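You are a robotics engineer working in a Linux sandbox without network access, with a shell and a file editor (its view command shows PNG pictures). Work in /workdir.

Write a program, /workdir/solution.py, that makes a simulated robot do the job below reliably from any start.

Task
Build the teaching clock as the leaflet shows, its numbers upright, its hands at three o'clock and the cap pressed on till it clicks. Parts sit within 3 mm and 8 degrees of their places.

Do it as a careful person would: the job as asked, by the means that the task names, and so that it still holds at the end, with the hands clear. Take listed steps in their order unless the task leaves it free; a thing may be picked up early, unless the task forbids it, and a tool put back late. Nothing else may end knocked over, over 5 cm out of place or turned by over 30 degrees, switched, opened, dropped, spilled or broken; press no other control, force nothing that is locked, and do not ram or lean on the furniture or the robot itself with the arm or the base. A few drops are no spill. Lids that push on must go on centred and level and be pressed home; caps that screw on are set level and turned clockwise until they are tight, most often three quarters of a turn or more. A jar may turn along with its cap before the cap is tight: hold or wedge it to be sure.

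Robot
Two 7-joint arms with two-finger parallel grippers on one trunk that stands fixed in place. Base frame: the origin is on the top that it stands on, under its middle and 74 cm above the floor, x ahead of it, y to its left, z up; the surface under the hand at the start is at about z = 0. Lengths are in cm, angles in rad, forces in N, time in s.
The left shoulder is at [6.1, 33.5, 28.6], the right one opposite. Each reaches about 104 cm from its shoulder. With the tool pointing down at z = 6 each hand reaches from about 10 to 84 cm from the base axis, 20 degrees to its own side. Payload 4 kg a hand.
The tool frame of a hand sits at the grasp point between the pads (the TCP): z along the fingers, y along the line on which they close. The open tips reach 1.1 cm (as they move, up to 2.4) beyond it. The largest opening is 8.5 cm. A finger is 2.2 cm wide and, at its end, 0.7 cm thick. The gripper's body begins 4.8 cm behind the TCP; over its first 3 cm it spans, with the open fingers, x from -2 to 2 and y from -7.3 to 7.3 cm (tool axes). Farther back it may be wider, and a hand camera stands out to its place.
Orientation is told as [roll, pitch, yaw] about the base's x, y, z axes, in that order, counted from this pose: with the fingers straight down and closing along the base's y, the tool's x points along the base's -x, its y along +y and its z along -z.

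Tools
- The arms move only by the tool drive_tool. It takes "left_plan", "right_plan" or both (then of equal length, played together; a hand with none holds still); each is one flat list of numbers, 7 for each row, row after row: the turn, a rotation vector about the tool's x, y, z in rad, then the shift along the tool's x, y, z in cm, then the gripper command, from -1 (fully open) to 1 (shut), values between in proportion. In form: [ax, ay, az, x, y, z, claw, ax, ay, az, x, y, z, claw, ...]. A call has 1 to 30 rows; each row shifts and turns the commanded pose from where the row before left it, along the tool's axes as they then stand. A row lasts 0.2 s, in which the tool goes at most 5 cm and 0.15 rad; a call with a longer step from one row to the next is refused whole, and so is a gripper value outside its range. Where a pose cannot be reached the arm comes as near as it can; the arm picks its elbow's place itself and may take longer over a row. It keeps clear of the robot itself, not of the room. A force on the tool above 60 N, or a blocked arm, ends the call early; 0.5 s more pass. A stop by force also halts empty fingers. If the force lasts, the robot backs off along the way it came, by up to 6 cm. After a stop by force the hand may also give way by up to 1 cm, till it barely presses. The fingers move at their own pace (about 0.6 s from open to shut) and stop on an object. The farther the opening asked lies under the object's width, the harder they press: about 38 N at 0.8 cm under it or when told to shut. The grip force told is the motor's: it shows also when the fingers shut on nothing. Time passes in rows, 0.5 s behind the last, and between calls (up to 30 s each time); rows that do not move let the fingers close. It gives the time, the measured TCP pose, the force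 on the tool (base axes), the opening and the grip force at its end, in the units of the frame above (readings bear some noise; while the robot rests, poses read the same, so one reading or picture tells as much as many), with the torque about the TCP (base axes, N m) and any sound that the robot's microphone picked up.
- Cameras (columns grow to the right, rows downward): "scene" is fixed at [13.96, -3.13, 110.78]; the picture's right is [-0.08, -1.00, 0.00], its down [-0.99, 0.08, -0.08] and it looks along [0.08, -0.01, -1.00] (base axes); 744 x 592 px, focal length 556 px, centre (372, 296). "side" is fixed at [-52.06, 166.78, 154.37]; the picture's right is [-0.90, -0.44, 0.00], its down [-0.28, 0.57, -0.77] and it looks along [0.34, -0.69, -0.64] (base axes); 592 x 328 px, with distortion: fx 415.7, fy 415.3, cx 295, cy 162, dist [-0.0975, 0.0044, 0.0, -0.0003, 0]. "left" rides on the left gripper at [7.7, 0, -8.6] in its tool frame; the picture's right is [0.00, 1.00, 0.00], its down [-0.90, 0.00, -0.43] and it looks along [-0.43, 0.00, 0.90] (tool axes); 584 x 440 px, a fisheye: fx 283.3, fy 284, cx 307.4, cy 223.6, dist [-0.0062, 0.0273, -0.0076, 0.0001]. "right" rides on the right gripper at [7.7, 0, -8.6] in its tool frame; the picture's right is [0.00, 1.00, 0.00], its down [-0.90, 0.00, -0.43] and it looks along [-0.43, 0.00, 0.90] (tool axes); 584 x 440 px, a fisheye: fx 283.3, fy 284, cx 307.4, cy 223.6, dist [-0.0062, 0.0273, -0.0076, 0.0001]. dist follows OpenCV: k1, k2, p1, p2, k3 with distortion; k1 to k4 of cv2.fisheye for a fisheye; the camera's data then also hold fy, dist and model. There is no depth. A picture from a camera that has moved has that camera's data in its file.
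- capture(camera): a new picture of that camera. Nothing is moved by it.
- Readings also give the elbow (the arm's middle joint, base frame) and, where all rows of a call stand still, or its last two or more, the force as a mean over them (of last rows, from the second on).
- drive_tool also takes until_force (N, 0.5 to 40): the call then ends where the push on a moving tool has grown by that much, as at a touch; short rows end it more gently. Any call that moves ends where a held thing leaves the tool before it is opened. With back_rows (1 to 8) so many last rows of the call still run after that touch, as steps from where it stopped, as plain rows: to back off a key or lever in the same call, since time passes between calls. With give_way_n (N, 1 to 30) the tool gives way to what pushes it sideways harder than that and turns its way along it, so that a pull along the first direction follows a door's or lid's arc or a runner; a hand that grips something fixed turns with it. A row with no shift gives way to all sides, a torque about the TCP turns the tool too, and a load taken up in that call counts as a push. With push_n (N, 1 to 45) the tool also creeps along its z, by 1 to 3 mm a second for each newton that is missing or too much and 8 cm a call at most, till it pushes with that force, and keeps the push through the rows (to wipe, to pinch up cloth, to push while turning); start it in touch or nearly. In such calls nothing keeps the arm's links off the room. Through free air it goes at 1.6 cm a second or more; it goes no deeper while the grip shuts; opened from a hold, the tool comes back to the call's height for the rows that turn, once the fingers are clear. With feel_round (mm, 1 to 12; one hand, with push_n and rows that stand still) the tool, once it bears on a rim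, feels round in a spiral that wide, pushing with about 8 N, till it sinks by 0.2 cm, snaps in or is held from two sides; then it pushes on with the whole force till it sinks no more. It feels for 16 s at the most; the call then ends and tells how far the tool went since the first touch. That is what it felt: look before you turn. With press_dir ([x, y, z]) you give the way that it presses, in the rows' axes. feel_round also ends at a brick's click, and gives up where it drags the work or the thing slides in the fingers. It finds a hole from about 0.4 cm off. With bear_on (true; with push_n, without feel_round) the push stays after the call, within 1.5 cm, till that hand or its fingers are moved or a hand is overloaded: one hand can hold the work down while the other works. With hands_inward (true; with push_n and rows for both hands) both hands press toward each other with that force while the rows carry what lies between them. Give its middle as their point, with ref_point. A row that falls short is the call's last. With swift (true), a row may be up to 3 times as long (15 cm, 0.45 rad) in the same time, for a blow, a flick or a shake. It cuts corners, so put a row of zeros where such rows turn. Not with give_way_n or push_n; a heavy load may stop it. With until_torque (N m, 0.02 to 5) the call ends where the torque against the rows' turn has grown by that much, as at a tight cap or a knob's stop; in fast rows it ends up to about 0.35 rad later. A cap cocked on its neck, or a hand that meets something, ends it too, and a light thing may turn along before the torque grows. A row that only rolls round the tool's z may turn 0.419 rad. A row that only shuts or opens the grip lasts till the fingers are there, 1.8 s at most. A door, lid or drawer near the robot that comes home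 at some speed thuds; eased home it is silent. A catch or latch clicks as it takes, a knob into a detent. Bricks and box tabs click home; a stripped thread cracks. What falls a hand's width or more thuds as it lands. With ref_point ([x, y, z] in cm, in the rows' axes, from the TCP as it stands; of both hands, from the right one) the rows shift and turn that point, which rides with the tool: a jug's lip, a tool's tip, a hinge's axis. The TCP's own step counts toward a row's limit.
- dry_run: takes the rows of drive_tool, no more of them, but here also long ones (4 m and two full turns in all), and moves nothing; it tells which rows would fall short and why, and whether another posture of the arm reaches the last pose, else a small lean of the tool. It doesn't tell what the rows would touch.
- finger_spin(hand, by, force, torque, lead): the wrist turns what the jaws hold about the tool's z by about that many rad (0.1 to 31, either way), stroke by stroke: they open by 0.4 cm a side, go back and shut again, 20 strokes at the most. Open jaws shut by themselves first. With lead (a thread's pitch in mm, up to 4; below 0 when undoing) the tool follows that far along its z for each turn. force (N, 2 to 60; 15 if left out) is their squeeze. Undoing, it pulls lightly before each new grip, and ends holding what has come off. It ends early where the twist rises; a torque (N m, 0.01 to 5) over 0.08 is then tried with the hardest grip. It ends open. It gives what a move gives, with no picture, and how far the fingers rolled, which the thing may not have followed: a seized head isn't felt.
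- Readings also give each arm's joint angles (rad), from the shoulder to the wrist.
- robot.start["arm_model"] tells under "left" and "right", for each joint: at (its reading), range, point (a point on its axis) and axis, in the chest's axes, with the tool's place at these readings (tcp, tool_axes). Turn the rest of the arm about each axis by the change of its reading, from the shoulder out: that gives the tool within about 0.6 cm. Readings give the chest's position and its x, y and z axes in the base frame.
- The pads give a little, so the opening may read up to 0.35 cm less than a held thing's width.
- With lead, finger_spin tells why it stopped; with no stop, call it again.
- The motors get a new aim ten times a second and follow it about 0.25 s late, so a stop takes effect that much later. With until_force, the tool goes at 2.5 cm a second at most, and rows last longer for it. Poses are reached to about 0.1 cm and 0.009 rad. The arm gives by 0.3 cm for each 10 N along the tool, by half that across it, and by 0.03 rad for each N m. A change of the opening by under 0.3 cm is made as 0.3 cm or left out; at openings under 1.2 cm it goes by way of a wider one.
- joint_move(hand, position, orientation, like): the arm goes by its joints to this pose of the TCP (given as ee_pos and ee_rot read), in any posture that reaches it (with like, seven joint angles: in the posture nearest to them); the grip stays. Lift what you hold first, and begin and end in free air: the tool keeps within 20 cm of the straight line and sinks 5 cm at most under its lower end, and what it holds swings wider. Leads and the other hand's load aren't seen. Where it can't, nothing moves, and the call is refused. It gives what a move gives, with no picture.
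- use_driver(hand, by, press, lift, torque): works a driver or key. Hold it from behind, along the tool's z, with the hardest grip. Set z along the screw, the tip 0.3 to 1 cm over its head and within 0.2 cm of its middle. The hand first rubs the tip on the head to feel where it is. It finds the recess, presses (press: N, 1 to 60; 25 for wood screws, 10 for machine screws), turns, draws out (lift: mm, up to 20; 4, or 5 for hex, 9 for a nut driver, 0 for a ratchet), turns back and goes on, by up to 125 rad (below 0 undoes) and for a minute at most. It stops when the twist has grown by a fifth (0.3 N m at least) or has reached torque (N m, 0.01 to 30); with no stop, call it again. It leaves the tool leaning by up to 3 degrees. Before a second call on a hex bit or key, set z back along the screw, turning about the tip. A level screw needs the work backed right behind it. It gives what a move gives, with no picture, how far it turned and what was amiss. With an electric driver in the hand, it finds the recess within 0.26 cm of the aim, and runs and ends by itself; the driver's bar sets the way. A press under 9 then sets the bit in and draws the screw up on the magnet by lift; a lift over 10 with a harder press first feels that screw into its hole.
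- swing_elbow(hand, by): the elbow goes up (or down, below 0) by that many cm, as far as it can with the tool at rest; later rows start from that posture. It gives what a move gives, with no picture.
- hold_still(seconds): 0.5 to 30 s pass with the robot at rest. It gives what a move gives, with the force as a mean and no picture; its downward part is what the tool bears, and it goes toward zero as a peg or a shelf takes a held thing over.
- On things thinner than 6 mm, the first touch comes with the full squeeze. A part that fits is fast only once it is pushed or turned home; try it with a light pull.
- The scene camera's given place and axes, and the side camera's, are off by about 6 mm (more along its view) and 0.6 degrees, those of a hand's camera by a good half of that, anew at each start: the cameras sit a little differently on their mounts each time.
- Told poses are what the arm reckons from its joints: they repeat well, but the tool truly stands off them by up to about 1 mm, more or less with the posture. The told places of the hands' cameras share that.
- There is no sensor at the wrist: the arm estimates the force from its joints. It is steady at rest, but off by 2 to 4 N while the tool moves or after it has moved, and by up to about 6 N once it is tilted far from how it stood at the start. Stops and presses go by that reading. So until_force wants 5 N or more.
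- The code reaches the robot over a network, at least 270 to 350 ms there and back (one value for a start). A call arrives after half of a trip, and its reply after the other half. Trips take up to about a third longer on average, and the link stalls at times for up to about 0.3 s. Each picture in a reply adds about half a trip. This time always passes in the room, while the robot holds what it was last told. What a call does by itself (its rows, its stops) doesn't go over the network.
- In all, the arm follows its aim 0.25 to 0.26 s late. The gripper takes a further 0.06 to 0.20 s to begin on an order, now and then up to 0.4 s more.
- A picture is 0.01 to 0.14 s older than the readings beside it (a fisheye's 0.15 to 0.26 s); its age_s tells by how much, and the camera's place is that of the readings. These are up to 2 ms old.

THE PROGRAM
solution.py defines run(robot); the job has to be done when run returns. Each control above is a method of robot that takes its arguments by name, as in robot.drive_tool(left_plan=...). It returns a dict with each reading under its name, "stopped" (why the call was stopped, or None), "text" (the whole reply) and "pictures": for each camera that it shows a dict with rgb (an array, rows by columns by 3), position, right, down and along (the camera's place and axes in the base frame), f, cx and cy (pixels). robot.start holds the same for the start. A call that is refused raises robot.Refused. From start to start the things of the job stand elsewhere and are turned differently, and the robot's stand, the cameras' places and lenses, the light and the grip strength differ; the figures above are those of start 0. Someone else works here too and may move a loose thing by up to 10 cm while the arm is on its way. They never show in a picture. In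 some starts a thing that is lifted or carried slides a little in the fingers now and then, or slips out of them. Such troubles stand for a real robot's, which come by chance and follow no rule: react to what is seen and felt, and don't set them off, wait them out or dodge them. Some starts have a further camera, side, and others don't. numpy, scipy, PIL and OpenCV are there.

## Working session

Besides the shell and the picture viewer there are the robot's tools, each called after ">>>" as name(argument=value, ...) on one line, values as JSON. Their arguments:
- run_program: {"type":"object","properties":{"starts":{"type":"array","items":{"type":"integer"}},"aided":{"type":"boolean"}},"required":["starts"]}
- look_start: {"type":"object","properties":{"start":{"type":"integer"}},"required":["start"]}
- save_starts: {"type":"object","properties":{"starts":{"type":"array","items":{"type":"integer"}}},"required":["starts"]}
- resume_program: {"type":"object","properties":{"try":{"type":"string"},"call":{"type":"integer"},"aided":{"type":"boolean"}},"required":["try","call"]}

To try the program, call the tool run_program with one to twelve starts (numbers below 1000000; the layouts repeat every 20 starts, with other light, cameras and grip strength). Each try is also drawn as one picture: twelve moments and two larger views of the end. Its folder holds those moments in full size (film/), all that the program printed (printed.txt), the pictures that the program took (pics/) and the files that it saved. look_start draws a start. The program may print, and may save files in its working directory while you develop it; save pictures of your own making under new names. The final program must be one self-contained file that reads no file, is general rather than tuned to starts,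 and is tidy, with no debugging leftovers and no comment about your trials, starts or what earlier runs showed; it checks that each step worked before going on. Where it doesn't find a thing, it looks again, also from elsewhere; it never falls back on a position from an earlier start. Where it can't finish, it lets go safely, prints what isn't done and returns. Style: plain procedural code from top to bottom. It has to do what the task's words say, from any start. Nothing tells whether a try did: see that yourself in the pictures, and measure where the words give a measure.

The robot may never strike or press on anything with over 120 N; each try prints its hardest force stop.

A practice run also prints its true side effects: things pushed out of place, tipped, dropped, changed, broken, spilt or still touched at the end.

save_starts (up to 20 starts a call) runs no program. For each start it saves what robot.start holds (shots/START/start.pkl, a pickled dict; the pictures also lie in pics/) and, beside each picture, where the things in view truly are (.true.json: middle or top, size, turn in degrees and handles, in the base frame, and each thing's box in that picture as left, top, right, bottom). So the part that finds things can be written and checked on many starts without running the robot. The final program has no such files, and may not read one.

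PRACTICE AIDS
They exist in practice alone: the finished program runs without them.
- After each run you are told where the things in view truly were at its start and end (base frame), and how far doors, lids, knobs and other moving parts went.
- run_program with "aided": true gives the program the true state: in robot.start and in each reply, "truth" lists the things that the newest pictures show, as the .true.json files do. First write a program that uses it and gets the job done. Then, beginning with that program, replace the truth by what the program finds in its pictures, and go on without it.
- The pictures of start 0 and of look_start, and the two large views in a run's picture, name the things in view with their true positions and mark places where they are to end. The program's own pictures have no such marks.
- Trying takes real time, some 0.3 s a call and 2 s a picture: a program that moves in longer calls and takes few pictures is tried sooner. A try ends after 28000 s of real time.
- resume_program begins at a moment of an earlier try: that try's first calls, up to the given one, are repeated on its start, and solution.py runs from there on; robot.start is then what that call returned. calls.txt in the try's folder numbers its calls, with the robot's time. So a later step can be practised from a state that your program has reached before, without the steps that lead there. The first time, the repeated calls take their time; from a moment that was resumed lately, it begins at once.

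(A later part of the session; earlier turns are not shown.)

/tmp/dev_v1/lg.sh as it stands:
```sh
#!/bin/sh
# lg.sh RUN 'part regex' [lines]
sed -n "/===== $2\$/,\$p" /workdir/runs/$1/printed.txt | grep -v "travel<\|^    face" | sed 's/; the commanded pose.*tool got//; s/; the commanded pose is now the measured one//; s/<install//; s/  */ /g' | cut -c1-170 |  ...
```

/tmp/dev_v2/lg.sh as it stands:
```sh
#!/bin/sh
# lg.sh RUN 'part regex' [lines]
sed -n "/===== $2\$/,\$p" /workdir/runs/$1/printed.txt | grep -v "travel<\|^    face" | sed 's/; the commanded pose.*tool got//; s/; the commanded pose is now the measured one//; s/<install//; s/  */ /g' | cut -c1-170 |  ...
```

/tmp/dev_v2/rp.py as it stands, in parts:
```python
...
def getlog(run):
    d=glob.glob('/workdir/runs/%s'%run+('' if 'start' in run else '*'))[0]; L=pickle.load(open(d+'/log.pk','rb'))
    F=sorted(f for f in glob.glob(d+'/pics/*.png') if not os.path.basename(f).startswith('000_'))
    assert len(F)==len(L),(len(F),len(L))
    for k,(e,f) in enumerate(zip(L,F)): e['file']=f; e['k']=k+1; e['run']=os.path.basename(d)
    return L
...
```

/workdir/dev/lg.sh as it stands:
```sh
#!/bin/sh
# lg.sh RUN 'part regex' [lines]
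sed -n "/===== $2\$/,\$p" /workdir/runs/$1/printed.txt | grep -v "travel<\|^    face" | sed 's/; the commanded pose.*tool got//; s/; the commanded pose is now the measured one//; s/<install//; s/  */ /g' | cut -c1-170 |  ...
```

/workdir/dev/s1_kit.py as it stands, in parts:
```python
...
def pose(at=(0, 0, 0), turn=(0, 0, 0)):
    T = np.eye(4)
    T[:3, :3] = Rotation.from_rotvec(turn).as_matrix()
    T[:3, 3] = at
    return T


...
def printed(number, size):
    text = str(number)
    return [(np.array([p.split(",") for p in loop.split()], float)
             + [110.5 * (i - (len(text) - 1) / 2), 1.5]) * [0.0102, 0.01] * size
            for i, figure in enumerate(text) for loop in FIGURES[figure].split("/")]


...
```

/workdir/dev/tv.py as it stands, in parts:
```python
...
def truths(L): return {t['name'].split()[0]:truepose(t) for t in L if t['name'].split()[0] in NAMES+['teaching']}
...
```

>>> run_program(starts=[3,8,10,11,13,14], aided=true)

```text
start 3: the program ran to its end; ended at 754 s after 337 calls; force stops 0; side effects: none; picture: runs/011_start3/film.png
truly, at the start (base frame, cm): teaching clock face middle [31.8, 12.0, 2.9], turned -90.0 degrees; oblong number block middle [32.9, 48.4, 1.6], turned -70.0 degrees; oval number block middle [32.9, 41.5, 1.6], turned -125.0 degrees; round number block middle [32.9, 34.6, 1.6], turned -40.0 degrees; pentagon number block middle [26.2, 48.4, 1.6], turned -105.0 degrees; half-round number block middle [26.1, 41.6, 1.6], turned -60.0 degrees; diamond number block middle [26.0, 34.6, 1.6], turned -15.0 degrees; hexagon number block middle [34.0, -10.9, 1.6], turned -113.0 degrees; triangle number block middle [34.8, -17.6, 1.6], turned -73.0 degrees; octagon number block middle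 [34.5, -24.7, 1.6], turned -148.0 degrees; square number block middle [27.1, -11.2, 1.6], turned -53.0 degrees; trapezium number block middle [27.4, -18.1, 1.6], turned -108.0 degrees; slanted number block middle [27.6, -25.0, 1.6], turned -78.0 degrees; hour hand middle [39.8, 44.7, 0.9], turned -180.0 degrees; spacer ring middle [39.8, 34.7, 0.8], turned -90.0 degrees; minute hand middle [41.2, -19.9, 0.9], turned 2.0 degrees
truly, at the end (base frame, cm): teaching clock face middle [31.8, 12.0, 2.9], turned -90.0 degrees; oblong number block middle [22.6, 17.4, 2.2], turned -91.0 degrees; oval number block middle [37.1, 2.8, 2.2], turned -90.0 degrees; round number block middle [42.4, 12.0, 2.2], turned -90.0 degrees; pentagon number block middle [22.8, 6.7, 2.2], turned -90.0 degrees; half-round number block middle [32.0, 22.6, 2.2], turned -89.0 degrees; diamond number block middle [26.5, 2.9, 2.2], turned -90.0 degrees; hexagon number block middle [41.0, 17.4, 2.2], turned -90.0 degrees; triangle number block middle [32.3, 1.3, 2.2], turned -90.0 degrees; octagon number block middle [26.5, 21.3, 2.2], turned -90.0 degrees; square number block middle [40.9, 6.8, 2.2], turned -90.0 degrees; trapezium number block middle [21.2, 12.0, 2.2], turned -91.0 degrees; slanted number block middle [37.1, 21.2, 2.2], turned -90.0 degrees; hour hand middle [31.8, 10.7, 2.5], turned 180.0 degrees; spacer ring middle [31.8, 12.0, 3.4], turned -89.0 degrees; minute hand middle [34.4, 12.0, 4.2], turned -89.0 degrees
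1.3
    fit seated_pose [-0.04  0.1  -0.07  1.9  -0.29 -0.52] [1. 1.]
  seated block 6 -0.5
    fit seated_pose [-0.06 -0.06 -0.24  1.03 -0.65 -0.74] [0.99 1.  ]
  seated block 7 -0.7
    fit seated_pose [-0.01  0.04 -0.08  0.83 -1.54  0.08] [1. 1.]
  seated block 8 0.1
    fit seated_pose [ 0.21 -0.03  0.21 -0.3  -1.93  0.14] [0.99 1.  ]
  seated block 9 0.1
    fit seated_pose [-0.02  0.05 -0.2  -0.57 -1.06  0.2 ] [0.98 0.99]
  seated block 10 0.2
    fit seated_pose [ 0.02 -0.03  0.08 -0.23 -1.47 -0.41] [0.99 0.97]
  seated block 11 -0.4
    fit seated_pose [ 0.01 -0.1   0.13 -0.7  -0.5   0.49] [0.98 0.97]
  seated block 12 0.5
    fit seated_pose [-0.02 -0.03 -0.14  0.06  0.25  0.01] [0.95 0.5 ]
  seated hour hand 0.0
    fit seated_pose [-0.04 -0.01 -0.1   0.04  0.77  0.6 ] [0.96 0.5 ]
  seated minute hand 0.6
  inspect True
  #337 t754 joint l travel<park<_run_code [30.   50.02 19.99] F [ 1.6 -0.4 -0.7] gap 8.53 0.1 [-1.44  0.65 -1.25  1.87  0.48  1.36  2.45]  
cpu 36.648506388

start 8: the program ran to its end; ended at 622 s after 299 calls; force stops 0; side effects: none; picture: runs/011_start8/film.png
truly, at the start (base frame, cm): teaching clock face middle [31.8, 17.0, 2.9], turned -90.0 degrees; oblong number block middle [33.0, 53.4, 1.6], turned -68.0 degrees; oval number block middle [33.2, 46.5, 1.6], turned -123.0 degrees; round number block middle [33.5, 39.7, 1.6], turned -38.0 degrees; pentagon number block middle [26.3, 53.1, 1.6], turned -103.0 degrees; half-round number block middle [26.5, 46.3, 1.6], turned -58.0 degrees; diamond number block middle [26.6, 39.4, 1.6], turned -13.0 degrees; hexagon number block middle [33.5, -3.5, 1.6], turned -115.0 degrees; triangle number block middle [34.1, -10.2, 1.6], turned -75.0 degrees; octagon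 number block middle [33.6, -17.3, 1.6], turned -150.0 degrees; square number block middle [26.6, -3.5, 1.6], turned -55.0 degrees; trapezium number block middle [26.6, -10.4, 1.6], turned -110.0 degrees; slanted number block middle [26.7, -17.3, 1.6], turned -80.0 degrees; hour hand middle [40.0, 50.0, 0.9], turned -178.0 degrees; spacer ring middle [40.4, 40.0, 0.8], turned -88.0 degrees; minute hand middle [40.4, -12.7, 0.9], turned 0.0 degrees
truly, at the end (base frame, cm): teaching clock face middle [31.8, 17.0, 2.9], turned -90.0 degrees; oblong number block middle [22.7, 22.3, 2.2], turned -90.0 degrees; oval number block middle [37.2, 7.8, 2.2], turned -90.0 degrees; round number block middle [42.4, 17.0, 2.2], turned -90.0 degrees; pentagon number block middle [22.8, 11.7, 2.2], turned -90.0 degrees; half-round number block middle [31.9, 27.6, 2.2], turned -90.0 degrees; diamond number block middle [26.5, 7.8, 2.2], turned -90.0 degrees; hexagon number block middle [40.9, 22.3, 2.2], turned -90.0 degrees; triangle number block middle [32.4, 6.3, 2.2], turned -90.0 degrees; octagon number block middle [26.5, 26.1, 2.2], turned -89.0 degrees; square number block middle [41.0, 11.8, 2.2], turned -90.0 degrees; trapezium number block middle [21.1, 16.9, 2.2], turned -90.0 degrees; slanted number block middle [37.1, 26.2, 2.2], turned -90.0 degrees; hour hand middle [31.8, 15.7, 2.5], turned 180.0 degrees; spacer ring middle [31.8, 17.0, 3.4], turned -96.0 degrees; minute hand middle [34.4, 17.0, 4.2], turned -90.0 degrees
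ock 5 0.7
    fit seated_pose [0.06 0.02 0.   1.06 0.12 0.45] [0.99 1.  ]
  seated block 6 0.4
    fit seated_pose [-0.05  0.02 -0.15  0.03 -0.65  0.22] [0.95 1.  ]
  seated block 7 0.2
    fit seated_pose [-0.03 -0.01 -0.33  1.07 -1.11  1.6 ] [1. 1.]
  seated block 8 1.6
    fit seated_pose [ 0.11 -0.06  0.09 -0.1  -1.92 -0.27] [1. 1.]
  seated block 9 -0.3
    fit seated_pose [ 0.06 -0.01 -0.03  0.25 -1.42  0.53] [0.99 0.98]
  seated block 10 0.5
    fit seated_pose [ 0.09 -0.12  0.04 -0.46 -1.27 -0.93] [0.99 0.95]
  seated block 11 -0.9
    fit seated_pose [ 0.01 -0.03  0.01 -0.76 -0.9   0.37] [1.   0.94]
  seated block 12 0.4
    fit seated_pose [-0.02 -0.01 -0.24  0.05  0.19 -0.44] [0.94 0.5 ]
  seated hour hand -0.4
    fit seated_pose [-0.03 -0.01 -0.19  0.04 -0.07  0.39] [0.97 0.5 ]
  seated minute hand 0.4
  inspect True
  #299 t622 joint l travel<park<_run_code [29.99 49.97 20.04] F [ 1.3 -0.3 -2.4] gap 8.53 0.0 [-1.44  0.66 -1.25  1.86  0.48  1.37  2.45]  
cpu 27.939853369

start 10: the program ran to its end; ended at 651 s after 312 calls; force stops 0; side effects: none; picture: runs/011_start10/film.png
truly, at the start (base frame, cm): teaching clock face middle [26.8, 17.0, 2.9], turned -90.0 degrees; oblong number block middle [28.8, 53.7, 1.6], turned -66.0 degrees; oval number block middle [29.2, 46.8, 1.6], turned -121.0 degrees; round number block middle [29.7, 39.9, 1.6], turned -36.0 degrees; pentagon number block middle [22.1, 53.2, 1.6], turned -101.0 degrees; half-round number block middle [22.5, 46.4, 1.6], turned -56.0 degrees; diamond number block middle [22.8, 39.5, 1.6], turned -11.0 degrees; hexagon number block middle [27.9, -5.6, 1.6], turned -115.0 degrees; triangle number block middle [28.5, -12.3, 1.6], turned -75.0 degrees;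 octagon number block middle [27.9, -19.4, 1.6], turned -150.0 degrees; square number block middle [21.0, -5.6, 1.6], turned -55.0 degrees; trapezium number block middle [21.0, -12.5, 1.6], turned -110.0 degrees; slanted number block middle [21.0, -19.4, 1.6], turned -80.0 degrees; hour hand middle [35.9, 50.4, 0.9], turned -176.0 degrees; spacer ring middle [36.5, 40.4, 0.8], turned -86.0 degrees; minute hand middle [34.8, -14.8, 0.9], turned 0.0 degrees
truly, at the end (base frame, cm): teaching clock face middle [26.0, 17.1, 2.9], turned -91.0 degrees; oblong number block middle [17.0, 22.7, 2.2], turned -91.0 degrees; oval number block middle [31.1, 7.9, 2.2], turned -91.0 degrees; round number block middle [36.6, 17.0, 2.2], turned -91.0 degrees; pentagon number block middle [16.9, 12.1, 2.2], turned -92.0 degrees; half-round number block middle [26.3, 27.7, 2.2], turned -92.0 degrees; diamond number block middle [20.6, 8.1, 2.2], turned -92.0 degrees; hexagon number block middle [35.3, 22.3, 2.2], turned -91.0 degrees; triangle number block middle [26.4, 6.5, 2.2], turned -91.0 degrees; octagon number block middle [20.9, 26.4, 2.2], turned -91.0 degrees; square number block middle [35.1, 11.7, 2.2], turned -91.0 degrees; trapezium number block middle [15.4, 17.3, 2.2], turned -92.0 degrees; slanted number block middle [31.4, 26.3, 2.2], turned -91.0 degrees; hour hand middle [26.0, 15.8, 2.5], turned 179.0 degrees; spacer ring middle [26.0, 17.1, 3.4], turned -85.0 degrees; minute hand middle [28.6, 17.1, 4.2], turned -91.0 degrees
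 seated_pose [ 0.03 -0.01 -0.11  0.8  -0.42  0.01] [0.96 1.  ]
  seated block 6 0.0
    fit seated_pose [-0.09 -0.01 -0.13 -0.27 -0.18 -0.51] [0.99 1.  ]
  seated block 7 -0.5
    fit seated_pose [-0.1  -0.01 -0.35  1.38 -1.18  1.68] [0.98 1.  ]
  seated block 8 1.7
    fit seated_pose [ 0.11 -0.04  0.06 -0.18 -1.74 -0.57] [0.99 1.  ]
  seated block 9 -0.6
    fit seated_pose [-0.04 -0.05 -0.07  0.03 -1.46 -0.16] [1.   0.99]
  seated block 10 -0.2
    fit seated_pose [-0.02 -0.05 -0.01 -0.11 -1.01 -0.37] [1.   0.96]
  seated block 11 -0.4
    fit seated_pose [-0.03 -0.05 -0.02 -0.24 -1.25 -0.52] [0.95 0.95]
  seated block 12 -0.5
    fit seated_pose [-0.05  0.   -0.18  0.05  0.19 -0.09] [0.98 0.5 ]
  seated hour hand -0.1
    fit seated_pose [-0.02  0.04 -0.11  0.27  0.38  0.5 ] [0.95 0.5 ]
  seated minute hand 0.5
  inspect True
  #312 t651 joint l travel<park<_run_code [29.94 50.   19.97] F [ 0.3 -0.7  0.5] gap 8.48 0.0 [-1.44  0.65 -1.24  1.87  0.48  1.36  2.45]  
cpu 27.763932102

start 11: the program ran to its end; ended at 620 s after 306 calls; force stops 0; side effects: none; picture: runs/011_start11/film.png
truly, at the start (base frame, cm): teaching clock face middle [22.0, 6.8, 2.9], turned -90.0 degrees; oblong number block middle [23.4, 43.8, 1.6], turned -68.0 degrees; oval number block middle [23.7, 36.9, 1.6], turned -123.0 degrees; round number block middle [23.9, 30.0, 1.6], turned -38.0 degrees; pentagon number block middle [16.7, 43.5, 1.6], turned -103.0 degrees; half-round number block middle [16.9, 36.7, 1.6], turned -58.0 degrees; diamond number block middle [17.0, 29.7, 1.6], turned -13.0 degrees; hexagon number block middle [23.8, -15.9, 1.6], turned -113.0 degrees; triangle number block middle [24.6, -22.7, 1.6], turned -73.0 degrees;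 octagon number block middle [24.2, -29.7, 1.6], turned -148.0 degrees; square number block middle [16.9, -16.2, 1.6], turned -53.0 degrees; trapezium number block middle [17.1, -23.1, 1.6], turned -108.0 degrees; slanted number block middle [17.3, -30.0, 1.6], turned -78.0 degrees; hour hand middle [30.4, 40.3, 0.9], turned -178.0 degrees; spacer ring middle [30.8, 30.3, 0.8], turned -88.0 degrees; minute hand middle [31.0, -25.0, 0.9], turned 2.0 degrees
truly, at the end (base frame, cm): teaching clock face middle [22.7, 7.1, 2.9], turned -92.0 degrees; oblong number block middle [13.6, 12.7, 2.2], turned -92.0 degrees; oval number block middle [27.7, -2.2, 2.2], turned -92.0 degrees; round number block middle [33.3, 6.8, 2.2], turned -90.0 degrees; pentagon number block middle [13.5, 2.1, 2.2], turned -92.0 degrees; half-round number block middle [23.2, 17.7, 2.2], turned -93.0 degrees; diamond number block middle [17.1, -1.9, 2.2], turned -91.0 degrees; hexagon number block middle [32.0, 12.1, 2.2], turned -92.0 degrees; triangle number block middle [22.9, -3.6, 2.2], turned -92.0 degrees; octagon number block middle [17.7, 16.5, 2.2], turned -93.0 degrees; square number block middle [31.7, 1.5, 2.2], turned -91.0 degrees; trapezium number block middle [12.1, 7.4, 2.2], turned -93.0 degrees; slanted number block middle [28.2, 16.1, 2.2], turned -91.0 degrees; hour hand middle [22.6, 29.2, 0.9], turned 76.0 degrees; spacer ring middle [30.8, 30.3, 0.8], turned -88.0 degrees; minute hand middle [31.0, -25.0, 0.9], turned 2.0 degrees
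 0.5), ('r', 2, -0.3, 0, 4.19, 0.65)]
  #304 t613 joint r travel<pick<put_in<install [ 46.88 -15.58  16.06] F [ 0.  -0.8 -1.6] gap 4.32 0.0 [-0.22  0.85 -0.98  1.48  0.47  1.33  1.17] stopped (right hand): the arm was blocked (forearm on something outside); the commanded pose is now the measured one {'the right forearm leant on something, up to 58 N': '', 'hardest press of base, trunk or arm so far': '67 N', 'stops so far': 15}
  pick FAILED
Stopped: the hour hand did not go into its place. Not done: hour hand, spacer ring, minute hand, cap
  #305 t618 joint r travel<park<_run_code [ 30.   -49.99  19.99] F [-0.8 -0.8 -1.2] gap 4.32 0.0 [-1.44  0.66 -1.25  1.87  0.48  1.36  2.45]  {'the right forearm leant on something, up to 8 N': '', 'hardest press of base, trunk or arm so far': '67 N', 'stops so far': 15}
  #306 t619 drive r travel<park [ 30.01 -50.    19.98] F [-0.9 -0.3 -1.8] gap 1.81 0.0  {'hardest press of base, trunk or arm so far': '67 N', 'stops so far': 15}
cpu 36.736311333

start 13: the program ran to its end; ended at 654 s after 307 calls; force stops 0; side effects: none; picture: runs/011_start13/film.png
truly, at the start (base frame, cm): teaching clock face middle [26.8, 7.0, 2.9], turned -90.0 degrees; oblong number block middle [29.4, 42.5, 1.6], turned -73.0 degrees; oval number block middle [29.1, 35.6, 1.6], turned -128.0 degrees; round number block middle [28.7, 28.7, 1.6], turned -43.0 degrees; pentagon number block middle [22.7, 42.8, 1.6], turned -108.0 degrees; half-round number block middle [22.3, 36.0, 1.6], turned -63.0 degrees; diamond number block middle [21.9, 29.0, 1.6], turned -18.0 degrees; hexagon number block middle [28.1, -14.3, 1.6], turned -112.0 degrees; triangle number block middle [29.0, -21.0, 1.6], turned -72.0 degrees;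 octagon number block middle [28.8, -28.1, 1.6], turned -147.0 degrees; square number block middle [21.2, -14.6, 1.6], turned -52.0 degrees; trapezium number block middle [21.5, -21.5, 1.6], turned -107.0 degrees; slanted number block middle [21.9, -28.4, 1.6], turned -77.0 degrees; hour hand middle [36.1, 38.4, 0.9], turned 177.0 degrees; spacer ring middle [35.6, 28.5, 0.8], turned -93.0 degrees; minute hand middle [35.4, -23.2, 0.9], turned 3.0 degrees
truly, at the end (base frame, cm): teaching clock face middle [26.8, 7.0, 2.9], turned -90.0 degrees; oblong number block middle [17.5, 12.3, 2.2], turned -90.0 degrees; oval number block middle [32.1, -2.2, 2.2], turned -90.0 degrees; round number block middle [37.4, 7.0, 2.2], turned -90.0 degrees; pentagon number block middle [17.8, 1.6, 2.2], turned -90.0 degrees; half-round number block middle [26.9, 17.5, 2.2], turned -90.0 degrees; diamond number block middle [21.4, -2.2, 2.2], turned -90.0 degrees; hexagon number block middle [35.9, 12.3, 2.2], turned -89.0 degrees; triangle number block middle [27.4, -3.6, 2.2], turned -90.0 degrees; octagon number block middle [21.4, 16.2, 2.2], turned -90.0 degrees; square number block middle [36.0, 1.7, 2.2], turned -88.0 degrees; trapezium number block middle [16.2, 7.0, 2.2], turned -91.0 degrees; slanted number block middle [32.1, 16.1, 2.2], turned -90.0 degrees; hour hand middle [26.8, 5.7, 2.5], turned 180.0 degrees; spacer ring middle [26.8, 7.0, 3.4], turned -92.0 degrees; minute hand middle [29.4, 7.0, 4.2], turned -90.0 degrees
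 -0.06 -0.   -1.02  0.47] [0.97 0.99]
  seated block 10 0.5
    fit seated_pose [-0.02 -0.04 -0.1   0.04 -0.22  1.05] [0.99 0.95]
  seated block 11 1.1
    fit seated_pose [ 0.06 -0.04  0.02 -0.47 -0.81 -0.43] [0.99 0.99]
  seated block 12 -0.4
    fit seated_pose [ 0.01  0.01 -0.14 -0.04  0.18 -0.27] [0.97 0.5 ]
  seated hour hand -0.3
    fit seated_pose [-0.02 -0.04 -0.16  0.27  1.09 -0.3 ] [0.96 0.5 ]
  seated minute hand -0.3
  #304 t648 joint l travel<look_down<look_at<inspect<b [32.26 16.95 14.  ] F [-0.2  0.  -0.8] gap 8.52 0.1 [-0.32  0.71 -1.15  1.98  0.53  1.09  2.05]  
  #305 t649 drive l travel<look_down<look_at<inspect [32.28 16.95 13.72] F [-0.6  0.1 -0.5] gap 8.52 0.2  
  #306 PIC66 left look<look_down<look_at<inspect
    fit seated_pose [-0.04 -0.07 -0.22  0.44  0.56  0.32] [1. 1.]
  seated block 8 0.3
  inspect True
  #307 t654 joint l travel<park<_run_code [29.98 50.07 19.99] F [0.4 0.2 0.7] gap 8.52 0.1 [-1.45  0.65 -1.24  1.87  0.48  1.36  2.45]  
cpu 28.38109157

start 14: the program ran to its end; ended at 758 s after 348 calls; force stops 0; side effects: none; picture: runs/011_start14/film.png
truly, at the start (base frame, cm): teaching clock face middle [26.9, 7.3, 2.9], turned -90.0 degrees; oblong number block middle [28.0, 42.1, 1.6], turned -71.0 degrees; oval number block middle [28.0, 35.2, 1.6], turned -126.0 degrees; round number block middle [27.9, 28.3, 1.6], turned -41.0 degrees; pentagon number block middle [21.3, 42.2, 1.6], turned -106.0 degrees; half-round number block middle [21.2, 35.4, 1.6], turned -61.0 degrees; diamond number block middle [21.0, 28.4, 1.6], turned -16.0 degrees; hexagon number block middle [28.5, -17.2, 1.6], turned -115.0 degrees; triangle number block middle [29.2, -24.0, 1.6], turned -75.0 degrees;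 octagon number block middle [28.7, -31.0, 1.6], turned -150.0 degrees; square number block middle [21.6, -17.3, 1.6], turned -55.0 degrees; trapezium number block middle [21.7, -24.2, 1.6], turned -110.0 degrees; slanted number block middle [21.8, -31.1, 1.6], turned -80.0 degrees; hour hand middle [34.9, 38.3, 0.9], turned 179.0 degrees; spacer ring middle [34.8, 28.3, 0.8], turned -91.0 degrees; minute hand middle [35.5, -26.4, 0.9], turned 0.0 degrees
truly, at the end (base frame, cm): teaching clock face middle [27.0, 6.8, 2.9], turned -91.0 degrees; oblong number block middle [18.0, 12.2, 2.2], turned -91.0 degrees; oval number block middle [32.2, -2.4, 2.2], turned -90.0 degrees; round number block middle [37.7, 6.7, 2.2], turned -89.0 degrees; pentagon number block middle [17.9, 1.6, 2.2], turned -91.0 degrees; half-round number block middle [27.3, 17.5, 2.2], turned -91.0 degrees; diamond number block middle [21.7, -2.3, 2.2], turned -90.0 degrees; hexagon number block middle [36.3, 12.0, 2.2], turned -91.0 degrees; triangle number block middle [27.5, -3.8, 2.2], turned -90.0 degrees; octagon number block middle [21.9, 16.1, 2.2], turned -91.0 degrees; square number block middle [36.2, 1.4, 2.2], turned -91.0 degrees; trapezium number block middle [16.4, 6.9, 2.2], turned -92.0 degrees; slanted number block middle [32.4, 16.0, 2.2], turned -91.0 degrees; hour hand middle [27.0, 5.4, 2.5], turned 179.0 degrees; spacer ring middle [27.0, 6.8, 3.4], turned -91.0 degrees; minute hand middle [29.7, 6.7, 4.3], turned -91.0 degrees
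.3
    fit seated_pose [-0.02  0.11 -0.03  1.54 -0.25 -0.8 ] [1. 1.]
  seated block 6 -0.8
    fit seated_pose [-0.02  0.12 -0.03  1.03  0.49 -0.39] [0.96 1.  ]
  seated block 7 -0.4
    fit seated_pose [-0.08  0.05 -0.38  1.68 -1.95 -0.02] [1.   0.98]
  seated block 8 -0.1
    fit seated_pose [ 0.08 -0.01  0.06 -0.29 -1.58 -0.99] [1. 1.]
  seated block 9 -1.0
    fit seated_pose [-0.05 -0.07 -0.18 -0.25 -0.97  0.3 ] [0.98 0.96]
  seated block 10 0.3
    fit seated_pose [ 0.09 -0.06  0.12  0.47 -0.57 -1.33] [0.98 0.91]
  seated block 11 -1.3
    fit seated_pose [-0.01 -0.08 -0.   -0.62 -0.8   1.81] [0.95 0.95]
  seated block 12 1.8
    fit seated_pose [ 0.04  0.01 -0.23  0.04  0.17  0.02] [0.9 0.5]
  seated hour hand 0.0
    fit seated_pose [ 0.   -0.02 -0.2  -0.13 -0.19 -0.33] [0.95 0.5 ]
  seated minute hand -0.3
  inspect True
  #348 t758 joint l travel<park<_run_code [29.97 50.01 19.96] F [ 0.5  0.2 -1.2] gap 8.53 0.1 [-1.44  0.66 -1.24  1.87  0.48  1.36  2.45]  
cpu 32.160393598
```

```bash
cd /workdir/dev
cat > ev.sh <<'EOF'
#!/bin/sh
# ev.sh RUN : notable events only
for d in /workdir/runs/$1*; do echo "## $(basename $d)"; grep -E "^=====|stopped|FAILED|FALLEN|REST|FACE|face None|REFUSED|heard|insert False|seated .* False|inspect False|Stopped|Traceback|leant|short" $d/printed.txt | awk '/^=====/{h=$0;next}{if(h){print h;h=""};print}' | sed 's/; the commanded pose.*tool got//; s/; the commanded pose is now the measured one//; s/<install//; s/<put_in//; s/stopped in row [0-9]* ([a-z]* hand)://; s/the force on the tool changed by as much as was asked/FORCE/; s/it sank and bears again, or is held from two sides/SANK/; s/the [a-z]* tool went since the first touch/went/; s/  */ /g' | cut -c1-${2:-150}; done
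EOF
chmod +x ev.sh; ./ev.sh 011_start11 170 | head -70
```

```text
## 011_start11
FACE [ 21.98 7.28 0. 0. 0. -89.85]
 FALLEN block 5 [ 30.95 2.8 2.18 123.57 41.8 -19.35] tilt 129.0 0.45
 FALLEN block 5 [ 17.6 -1.36 1.61 -61.67 -129.63 87.07] tilt 116.0 0.34
 FALLEN block 5 [ 24.52 -10.2 7.84 110. -46.26 40.43] tilt 115.0 0.22
===== block 1
 pick FAILED
===== block 6
 #180 t372 drive r insert [11.31 7.69 5.53] F [ 1.5 0.8 -2.2] gap 2.59 42.9 FORCE 
 #181 t376 drive r feel_in<insert [11.36 7.56 4.7 ] F [-0.1 1.9 -1. ] gap 2.59 42.9 SANK {'went': [0.06, -0.09, -0.84]}
===== block 12
 #270 t542 drive l insert [32.74 6.29 5.34] F [-2. 0.8 1.4] gap 3.43 42.6 FORCE 
===== hour hand
 #282 t570 drive l transport<build [25.7 20.98 9.34] F [-1.5 0.1 1.1] gap 0.0 30.9 the held thing left the tool 
 seated hour hand False
 #290 t587 joint r travel<pick [ 44.96 -24.88 16.17] F [-1.2 0.8 -1.1] gap 4.32 0.1 [-0.56 0.87 -1.11 1.61 0.48 1.31 2.02] stopped (right hand): the arm was blocked (fore
 pick FAILED
 #291 t590 joint r travel<pick [ 46.85 -19.07 15.79] F [ 0.5 -0.5 -2.6] gap 4.32 0.1 [-0.37 0.89 -1.09 1.53 0.53 1.32 1.54] stopped (right hand): the arm was blocked {'th
 pick FAILED
 #292 t592 joint r travel<pick [ 46.8 -19.16 15.79] F [ 0.3 1.4 -2. ] gap 4.32 0.1 [-0.37 0.89 -1.09 1.54 0.53 1.32 1.53] stopped (right hand): the arm was blocked (forea
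 pick FAILED
 #293 t594 joint r travel<pick [ 46.8 -18.95 15.77] F [ 0.8 1.8 -1.2] gap 4.32 0.0 [-0.36 0.89 -1.08 1.53 0.53 1.33 1.53] stopped (right hand): the arm was blocked (forea
 pick FAILED
 #294 t596 joint r travel<pick [ 47.2 -17.47 15.75] F [-2.1 0. -2.2] gap 4.32 0.1 [-0.32 0.89 -1.07 1.52 0.53 1.32 1.41] stopped (right hand): the arm was blocked (hand o
 pick FAILED
 #295 t598 joint r travel<pick [ 47.11 -17.34 15.85] F [ 0.5 -0.3 -3.6] gap 4.32 0.0 [-0.31 0.88 -1.06 1.51 0.53 1.32 1.41] stopped (right hand): the arm was blocked (for
 pick FAILED
 #296 t600 joint r travel<pick [ 47.21 -16.78 15.79] F [-0.7 1.8 -1.9] gap 4.32 0.0 [-0.29 0.88 -1.06 1.51 0.53 1.32 1.35] stopped (right hand): the arm was blocked {'the
 pick FAILED
 #297 t602 joint r travel<pick [ 47.14 -16.69 15.8 ] F [-1.3 -0.3 -1.9] gap 4.32 0.0 [-0.28 0.88 -1.04 1.5 0.52 1.33 1.31] stopped (right hand): the arm was blocked {'the
 pick FAILED
 #298 t603 joint r travel<pick [ 47.04 -16.77 15.82] F [-0.2 -0.3 -2.5] gap 4.32 0.1 [-0.28 0.87 -1.04 1.5 0.52 1.33 1.31] stopped (right hand): the arm was blocked (fore
 pick FAILED
 #299 t605 joint r travel<pick [ 46.99 -16.61 15.86] F [ 0. 0.3 -2.7] gap 4.32 0.1 [-0.26 0.87 -1.02 1.5 0.5 1.33 1.26] stopped (right hand): the arm was blocked (forearm
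 pick FAILED
 #300 t606 joint r travel<pick [ 46.96 -16.32 15.92] F [-2.4 -0.5 -1.8] gap 4.32 0.1 [-0.25 0.87 -1.02 1.49 0.51 1.33 1.26] stopped (right hand): the arm was blocked {'th
 pick FAILED
 #301 t608 joint r travel<pick [ 46.94 -15.71 15.98] F [-0.5 -0.2 -1.5] gap 4.32 0.0 [-0.24 0.86 -1. 1.49 0.48 1.33 1.2 ] stopped (right hand): the arm was blocked {'the 
 pick FAILED
 #302 t610 joint r travel<pick [ 46.98 -15.66 16.01] F [-0.3 0.1 -2.8] gap 4.32 0.0 [-0.23 0.85 -0.98 1.49 0.47 1.32 1.16] stopped (right hand): the arm was blocked {'the
 pick FAILED
 #303 t612 joint r travel<pick [ 46.91 -15.61 16.05] F [-0.9 -0.3 -1.8] gap 4.32 0.1 [-0.22 0.85 -0.98 1.48 0.47 1.33 1.16] stopped (right hand): the arm was blocked {'th
 pick FAILED
 #304 t613 joint r travel<pick [ 46.88 -15.58 16.06] F [ 0. -0.8 -1.6] gap 4.32 0.0 [-0.22 0.85 -0.98 1.48 0.47 1.33 1.17] stopped (right hand): the arm was blocked (fore
 pick FAILED
Stopped: the hour hand did not go into its place. Not done: hour hand, spacer ring, minute hand, cap
 #305 t618 joint r travel<park<_run_code [ 30. -49.99 19.99] F [-0.8 -0.8 -1.2] gap 4.32 0.0 [-1.44 0.66 -1.25 1.87 0.48 1.36 2.45] {'the right forearm leant on something
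```

View /workdir/runs/011_start11/film.png

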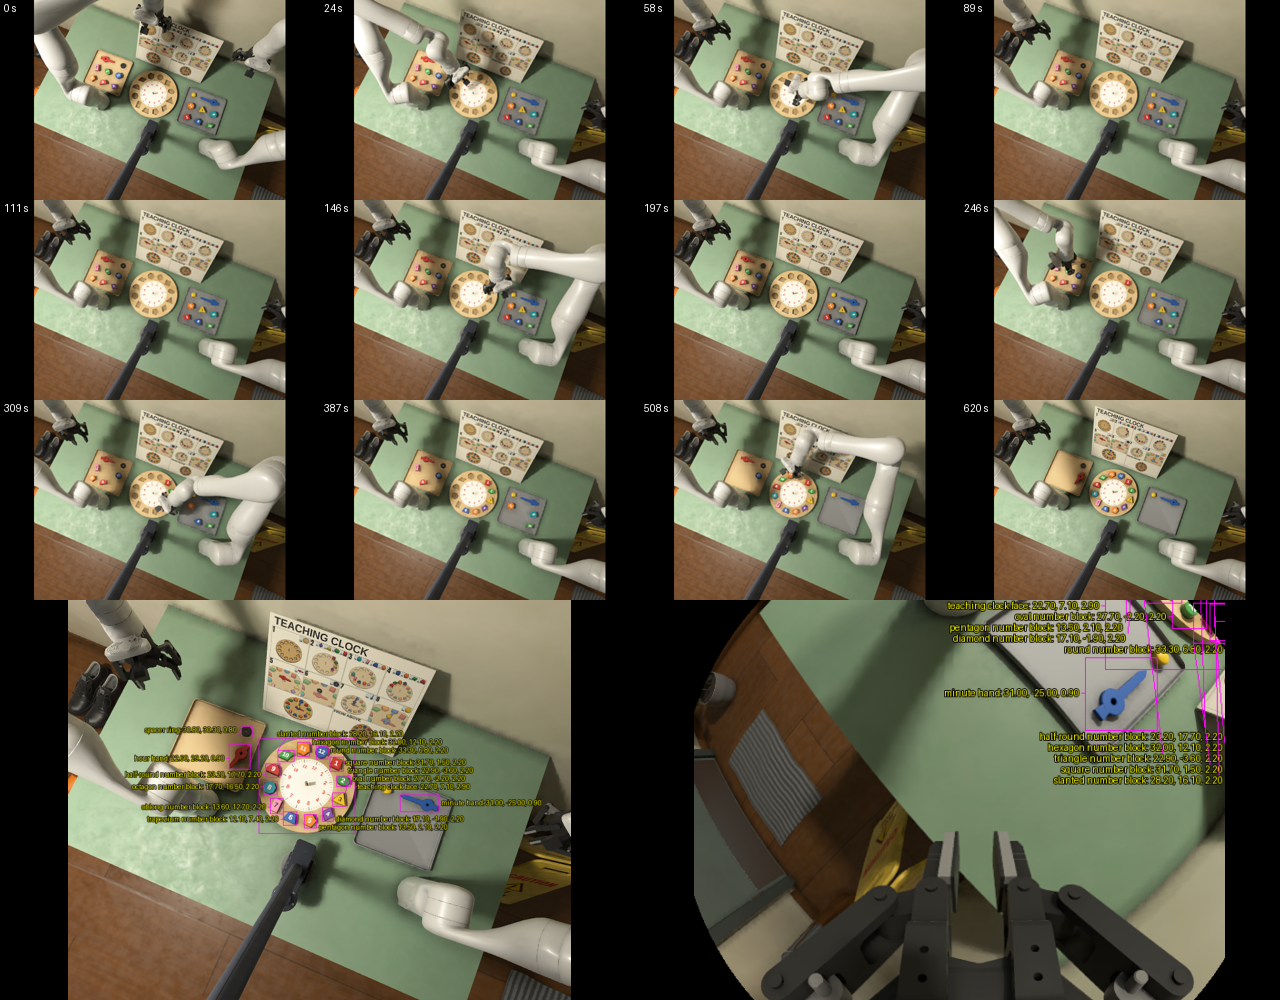

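```bash
cd /workdir/dev; for s in 3 8 10 13 14; do ./ev.sh 011_start$s 135; done; cat > /tmp/t8.py <<'EOF'
exec(open('/workdir/dev/rp.py').read())
for s in (10,11,14):
    L=getlog('011_start%d'%s); last=None
    for e in L:
        t=truths(e['truth'] or []).get('teaching')
        if t is None: continue
        if last is not None and norm(t[:2,3]-last[:2,3])>.12: print(s,e['n'],e['part'],e['who'][:30],(t-last)[:2,3])
        last=t
EOF
python3 /tmp/t8.py; ./lg.sh 011_start11 hour.hand 22 | grep -E "plan|saw"
```

```text
## 011_start3
FACE [ 31.67 11.59 0. -0. -0. -90.23]
 FALLEN block 5 [ 27.36 1.67 1.76 -128.61 32.82 58.55] tilt 122.0 0.32
 FALLEN block 5 [ 40.8 8. 2.11 -6.46 160.63 -77.91] tilt 128.0 0.4
 FALLEN block 5 [ 31.54 -8.12 6.92 48.99 130.98 -73.88] tilt 120.0 0.29
===== block 2
 #112 t262 drive l insert [37.19 3.4 5.4 ] F [ 0.7 -0.4 0.5] gap 2.56 19.7 FORCE 
 #113 t266 drive l feel_in<insert [37.08 3.42 4.59] F [-0.2 0.1 1.2] gap 2.56 20.2 SANK {'went': [-0.12, 0.02, -0.82]}
===== block 5
 seated block 5 False
===== minute hand
 #308 t668 drive r insert [31.65 12.07 8.16] F [-0.1 0. 1.3] gap 3.6 19.6 FORCE 
 #309 t671 drive r feel_in<insert [31.61 11.98 6.19] F [ 2.4 -0.3 2.1] gap 3.6 19.8 SANK {'went': [-0.11, -0.11, -1.96]}
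===== cap
 #329 t732 drive r feel_in<insert [32.06 12.13 7.21] F [-0.5 0.5 2.9] gap 2.56 19.8 SANK {'went': [-0.02, -0.06, -0.68], 'heard': 'snap
## 011_start8
FACE [ 31.94 16.81 0. 0. 0. -89.99]
===== block 2
 #71 t152 drive l insert [37.11 8.34 5.43] F [ 1. 0.8 -0.6] gap 2.55 22.7 FORCE 
 #72 t155 drive l feel_in<insert [37.17 8.38 4.6 ] F [ 0.1 0.3 -1.5] gap 2.55 22.8 SANK {'went': [0.02, 0.04, -0.84]}
===== block 3
 pick FAILED
===== minute hand
 seated block 8 False
===== cap
 #291 t602 drive r feel_in<insert [32.17 17.2 7.21] F [1.2 1. 0.8] gap 2.55 23.0 SANK {'went': [0.08, 0.03, -0.67], 'heard': 'snap'}
## 011_start10
FACE [ 26.7 16.99 0. -0. -0. -90.12]
===== block 1
 #53 t114 drive r transport<build [36.54 11.77 7.11] F [ 0.1 0.2 -1.4] gap 0.0 19.2 the held thing left the tool 
 seated block 1 False
 seated block 1 False
===== block 5
 #130 t261 drive l insert [18.08 11.84 5.34] F [-1.5 2.5 1.2] gap 3.52 27.2 FORCE 
 #131 t264 drive l feel_in<insert [18.15 11.83 4.69] F [0. 0.4 0.2] gap 3.52 27.7 SANK {'went': [0.06, 0.0, -0.63]}
 seated block 5 False
===== hour hand
 #252 t490 drive l insert [26.81 17.1 7.91] F [ 0.5 -0.7 1. ] gap 3.6 27.6 FORCE 
===== cap
 #304 t631 drive r feel_in<insert [26.19 17.24 7.27] F [-0.1 -1.1 0.9] gap 2.56 27.8 SANK {'went': [-0.08, -0.2, -0.6], 'heard': 'snap'
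## 011_start13
FACE [ 27.24 6.63 0. 0. 0. -89.96]
===== block 4
 #101 t215 drive l insert [22.05 -2.68 5.5 ] F [-0.3 0.4 1.2] gap 2.64 19.1 FORCE 
 #102 t218 drive l feel_in<insert [21.99 -2.66 4.66] F [0.1 0.8 1.7] gap 2.64 19.9 SANK {'went': [-0.07, 0.04, -0.84]}
===== block 6
 pick FAILED
===== block 12
 #227 t464 drive l insert [37.92 7.07 5.34] F [-0.5 0.1 0.8] gap 3.45 20.0 FORCE 
 #228 t467 drive l feel_in<insert [37.94 7.03 4.53] F [-0.1 0.3 1.7] gap 3.45 19.8 SANK {'went': [0.03, -0.01, -0.82]}
===== spacer ring
 #257 t524 drive l insert [26.79 7.02 7.71] F [-0.2 0. 0. ] gap 3.2 19.9 FORCE 
 #258 t528 drive l feel_in<insert [26.77 7.07 5.36] F [-0.3 1. 0.3] gap 3.2 19.5 SANK {'went': [-0.02, 0.04, -2.34]}
===== minute hand
 seated block 8 False
===== cap
 #296 t629 drive r feel_in<insert [27.11 7.22 7.22] F [-3.9 -0.4 1.4] gap 2.56 19.7 SANK {'went': [0.06, -0.01, -0.6], 'heard': 'snap'}
 seated block 8 False
## 011_start14
FACE [ 26.88 7.51 0. -0. -0. -90.65]
===== block 2
 #71 t152 drive l insert [32.22 -1.45 5.17] F [-0.3 0.4 -0.9] gap 2.57 44.2 FORCE 
 #72 t157 drive l feel_in<insert [32.11 -1.28 4.62] F [0.6 0.2 0.8] gap 2.57 43.9 SANK {'went': [-0.11, 0.17, -0.55]}
===== block 4
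 #104 t218 drive l insert [22.16 -2.39 5.23] F [-1. 0.1 -0.3] gap 2.65 43.7 FORCE 
 #105 t229 drive l feel_in<insert [22.26 -2.05 4.61] F [-0.5 1.5 0.2] gap 2.65 43.8 SANK {'went': [0.11, 0.33, -0.62]}
 #111 t236 drive l insert [22.59 -2.37 5.21] F [-1.2 -0.5 -0.5] gap 2.65 44.1 FORCE 
 #112 t249 drive l feel_in<insert [21.79 -2.27 4.6 ] F [-1.3 0.4 0.5] gap 2.65 44.0 SANK {'went': [-0.8, 0.09, -0.6]}
 insert False
 #116 t261 drive l set_down<build [21.78 29.09 3.96] F [-0.8 -0.6 1. ] gap 2.65 44.1 FORCE 
FACE [ 26.76 7.09 0. -0. -0. -90.67]
 seated block 4 False
 face None 0
 face None 0
 seated block 4 False
===== block 5
 seated block 5 False
 seated block 5 False
 pick FAILED
===== block 12
 #268 t564 drive l insert [37.76 6.57 4.56] F [-0.8 0.3 1.1] gap 3.43 43.3 FORCE 
 #269 t571 drive l feel_in<insert [38.13 6.63 4.54] F [-2.9 -0.7 0.6] gap 3.43 43.4 SANK {'went': [0.39, 0.08, 0.01]}
===== spacer ring
 #300 t630 drive l insert [27.19 7.19 8.25] F [ 0.1 -0.5 -0.1] gap 3.21 44.1 FORCE 
 #301 t635 drive l feel_in<insert [27.12 7.3 5.67] F [-0.7 0.7 0.8] gap 3.21 43.6 SANK {'went': [-0.08, 0.12, -2.53]}
===== minute hand
 #316 t672 drive r insert [27.05 7.18 8.12] F [ 2.1 1. -0.6] gap 3.59 43.7 FORCE 
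 #317 t680 drive r feel_in<insert [26.84 6.77 6.49] F [2.3 0.9 1.3] gap 3.59 43.9 SANK {'went': [-0.21, -0.43, 0.02]}
 seated block 8 False
===== cap
 #339 t733 drive r insert [27.29 6.96 8.38] F [-0.6 0.5 0.6] gap 2.57 43.9 FORCE 
 #340 t736 drive r feel_in<insert [27.28 6.96 7.29] F [-0.2 0.4 1. ] gap 2.57 44.1 SANK {'went': [-0.01, -0.02, -1.08], 'heard': 'snap'
10 256 hour hand look<put_in<install<build [-0.8  0.3]
10 311 cap look<look_down<look_at<inspect [ 0.  -0.2]
11 274 block 12 look<put_in<install<build [0.7 0.3]
14 107 block 4 look<insert<put_in<install [0.2 0.1]
14 114 block 4 look<insert<put_in<install [-0.3 -0.3]
14 272 block 12 look<put_in<install<build [0.4 0.1]
14 320 minute hand look<put_in<install<build [-0.2 -0.4]
 plan hour hand [ 30.38 41.6 0.4 0. 0. -87.79] 16 [('l', 0, 0.6, 4, 0.6, 1.4), ('l', 0, 0.75, 4, 0.81, 1.4)]
 saw hour hand [ 30.43 41.67 0.4 0. 0. -87.84] {}
 saw hour hand [ 23.93 28.88 0.4 0. 0. 165.35] {'hour hand': '[ 23.93 28.88 0.4 165.35]'}
 plan hour hand [ 23.93 28.88 0.4 0. 0. 165.35] 18 [('r', 1, 0.15, 2, -0.54, 1.27), ('r', 0, 0.15, 0, -0.3, 1.27)]
 plan hour hand [ 23.93 28.88 0.4 0. 0. 165.35] 17 [('r', 0, 0.15, 0, -0.33, 1.27), ('r', 1, -0.0, 2, -0.18, 1.16)]
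 plan hour hand [ 23.93 28.88 0.4 0. 0. 165.35] 16 [('r', 1, -0.0, 2, -0.22, 1.16), ('r', 1, 0.3, 4, -0.17, 1.4)]
```

```bash
cd /workdir/dev; ./lg.sh 011_start14 block.4 42 | cut -c1-150 | grep -v "set_gap\|let_go\|PIC"; echo; ./lg.sh 011_start14 block.5 22 | cut -c1-150| grep -v "set_gap\|let_go\|PIC"; echo; grep -A2 "^  #252" ../runs/011_start10/printed.txt | cut -c1-330;  grep -A1 "^  #270" ../runs/011_start11/printed.txt | cut -c1-330; grep -B1 "seated block [58] False" ../runs/011_start{3,8,10,13}/printed.txt | grep fit | cut -c20-
```

```text
===== block 4
 plan block 4 [ 21. 28.47 0.4 0. 0. -15.66] 26 [('l', 2, 0.45, 0, -1.01, 1.4), ('r', 2, 0.3, 0, -0.55, 1.4)]
 saw block 4 [ 21. 28.46 0. 0. 0. -15.66] {'block 4': '[ 21. 28.46 0. -15.66]'}
 #97 t206 drive l pick<put_in [21.64 28.91 3.61] F [-1.4 -0.1 -0.3] gap 4.05 0.0 
 pick ok
 #99 t212 drive l transport<put_in<build [22.09 -2.41 7.11] F [-1.8 0.7 -2.1] gap 2.65 43.9 
 fit sight_hold [-0. -0.06 0.15 -0.03 0.05 -0.23] [0.61 0.98]
 fit sight_hold [ 0.08 0.07 0.13 -0.08 -0.14 11.88] [0.1 0.17]
 fit sight_hold [ 0.2 0.15 0.02 -0.4 0.19 3.5 ] [0.05 0.15]
 fit sight_hold [-0.17 -0.17 -0.01 -1.03 1.42 -0.77] [0.34 0.2 ]
 fit sight_hold [ -0.07 -0.15 -0.07 -0.06 -0.07 -25.54] [0.03 0.2 ]
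 fit sight_hold [-0.29 -0.39 0.28 0.1 0.64 -0.2 ] [0.57 0.98]
 fit sight_hold [-0.2 -0.38 0.61 0.92 -1.51 -2.18] [0.6 0.97]
 fit sight_hold [-0.19 -0.27 0.42 -0.05 0.54 -0.08] [0.47 0.95]
 fit sight_hold [-0.13 -0.2 0.66 0.43 0.15 -0.11] [0.57 0.97]
 fit sight_hold [-0.04 -0.13 0.86 2.43 -1.85 -1.38] [0.6 0.98]
 fit sight_hold [-0.27 -0.35 0.04 -0.14 0.25 -8.93] [0.16 0.47]
 fit sight_hold [-0.24 -0.35 -0.02 -1.85 1.84 -0.99] [0.61 0.97]
 fit sight_hold [-0.12 -0.26 0.29 -0.39 0. -1.64] [0.87 0.97]
 fit sight_hold [-0.18 -0.25 0.08 -1.61 1.84 0.66] [0.53 0.98]
 fit sight_hold [-0.09 -0.16 0.37 -1.55 1.46 -1.03] [0.61 0.97]
 fit sight_hold [ 0.05 -0.09 0.6 -0.04 -1.12 -2.11] [0.78 0.94]
 fit sight_hold [ 0.01 -0. 0.38 -1.14 1.44 0.41] [0.55 0.98]
 fit sight_hold [ 0.09 0.06 0.67 -0.9 0.93 -0.74] [0.61 0.97]
 fit sight_hold [ 0.15 0.13 -0.06 -0.12 0.11 2.48] [0.38 0.29]
 fit sight_hold [-0.17 -0.26 -0.21 -3.68 3.27 -0.02] [0.61 0.85]
 fit sight_hold [-0.02 -0.1 0.01 -3.22 2.41 -1.19] [0.91 0.91]
 fit sight_hold [ 0.17 0.13 0.1 -0.52 0.45 -1.51] [0.51 0.97]
 fit sight_hold [ 0.01 -0.02 0.14 -3.46 3.04 -0.03] [0.61 0.79]
 fit sight_hold [ 0.15 0.1 0.34 -2.81 1.93 -1.77] [0.72 0.94]
 fit sight_hold [ 0.21 0.2 -0.14 -0.4 0.61 -0.61] [0.33 0.23]
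 fit sight_hold [ 0.24 0.18 0.08 -0.76 -0.44 1.15] [0.47 0.29]
 fit sight_hold [-0.04 -0.2 0.01 0.38 -0.14 -2.53] [0.1 0.14]
 fit sight_hold [-0. -0.16 -0.01 0.36 -0.06 -6.36] [0.13 0.09]
 held [-0.29 -0.47 0.94 -7.21 5.23 -1.61]
 #101 t215 drive l insert<put_in [22.19 -2.38 7.29] F [-1.2 -0.1 -2.2] gap 2.65 43.7 
 fit sight_hold [ 0.02 0.06 -0.09 -0.04 0.1 0.22] [0.87 1. ]
 held [ 0.02 0.06 -0.09 -0.04 0.1 0.22]

===== block 5
 plan block 5 [ 21.18 42.13 0.4 -0. -0. -106.43] 14 [('l', 8, 0.45, 0, -1.04, 1.4), ('l', 8, 0.6, 0, -0.44, 1.4)]
 saw block 5 [ 21.11 42.22 0.4 -0. -0. -105.53] {}
 #148 t331 drive l pick<put_in [21.8 41.98 3.99] F [-0.3 -0.2 -0.9] gap 5.05 0.0 
 pick ok
 #150 t337 drive l transport<put_in<build [18.28 1.87 7.24] F [-0.4 -0.4 -1.6] gap 3.51 43.7 
 fit sight_hold [ 0.03 0.02 -0.07 0.02 -0.2 0.14] [0.71 1. ]
 held [ 0.03 0.02 -0.07 0.02 -0.2 0.14]
 #152 t339 drive l insert<put_in [18.21 1.8 6.03] F [-0.2 -0.2 -1. ] gap 3.51 43.5 
 #153 t342 drive l insert<put_in [18.2 1.8 4.73] F [-1. -0.5 0.1] gap 3.51 43.8 
 insert True
 fit seated_pose [-0.01 -0.11 0.44 -0.82 -0.11 -0.94] [0.71 0.97]
 seated block 5 False
 fit seated_pose [-0. 0.09 0.42 0.86 0.05 -0.47] [0.99 0.99]
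 seated block 5 False

  #252 t490 drive l insert<put_in<install [26.81 17.1   7.91] F [ 0.5 -0.7  1. ] gap 3.6 27.6 stopped in row 10 (left hand): the force on the tool changed by as much as was asked; the commanded pose now lies on the row's line, as far along as the tool got 
  #253 t508 drive l feel_in<insert<put_in<install [25.97 17.46  4.26] F [-0.7 -4.5 10.1] gap 3.6 28.1  {'the left tool went since the first touch': [-0.81, 0.37, -0.19]}
  insert True
  #270 t542 drive l insert<put_in<install [32.74  6.29  5.34] F [-2.   0.8  1.4] gap 3.43 42.6 stopped in row 9 (left hand): the force on the tool changed by as much as was asked; the commanded pose now lies on the row's line, as far along as the tool got 
  #271 t552 drive l feel_in<insert<put_in<install [33.37  6.28  4.54] F [-0.4  3.6  7.2] gap 3.43 42.8  {'the left tool went since the first touch': [0.63, -0.02, 0.0]}
printed.txt-    fit seated_pose [-0.11 -0.45  1.5   0.64 -1.99 -0.38] [0.64 0.59]
printed.txt-    fit seated_pose [-0.08 -0.02 -0.4   1.33 -0.95  1.12] [1. 1.]
/printed.txt-    fit seated_pose [-0.11 -0.29  1.21 -0.22 -1.24 -3.84] [0.31 0.65]
/printed.txt-    fit seated_pose [-0.16 -0.12 -0.55  1.4  -2.36 -0.01] [0.99 0.99]
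/printed.txt-    fit seated_pose [-0.14 -0.11 -0.45  0.83 -1.93  0.76] [0.99 1.  ]
```

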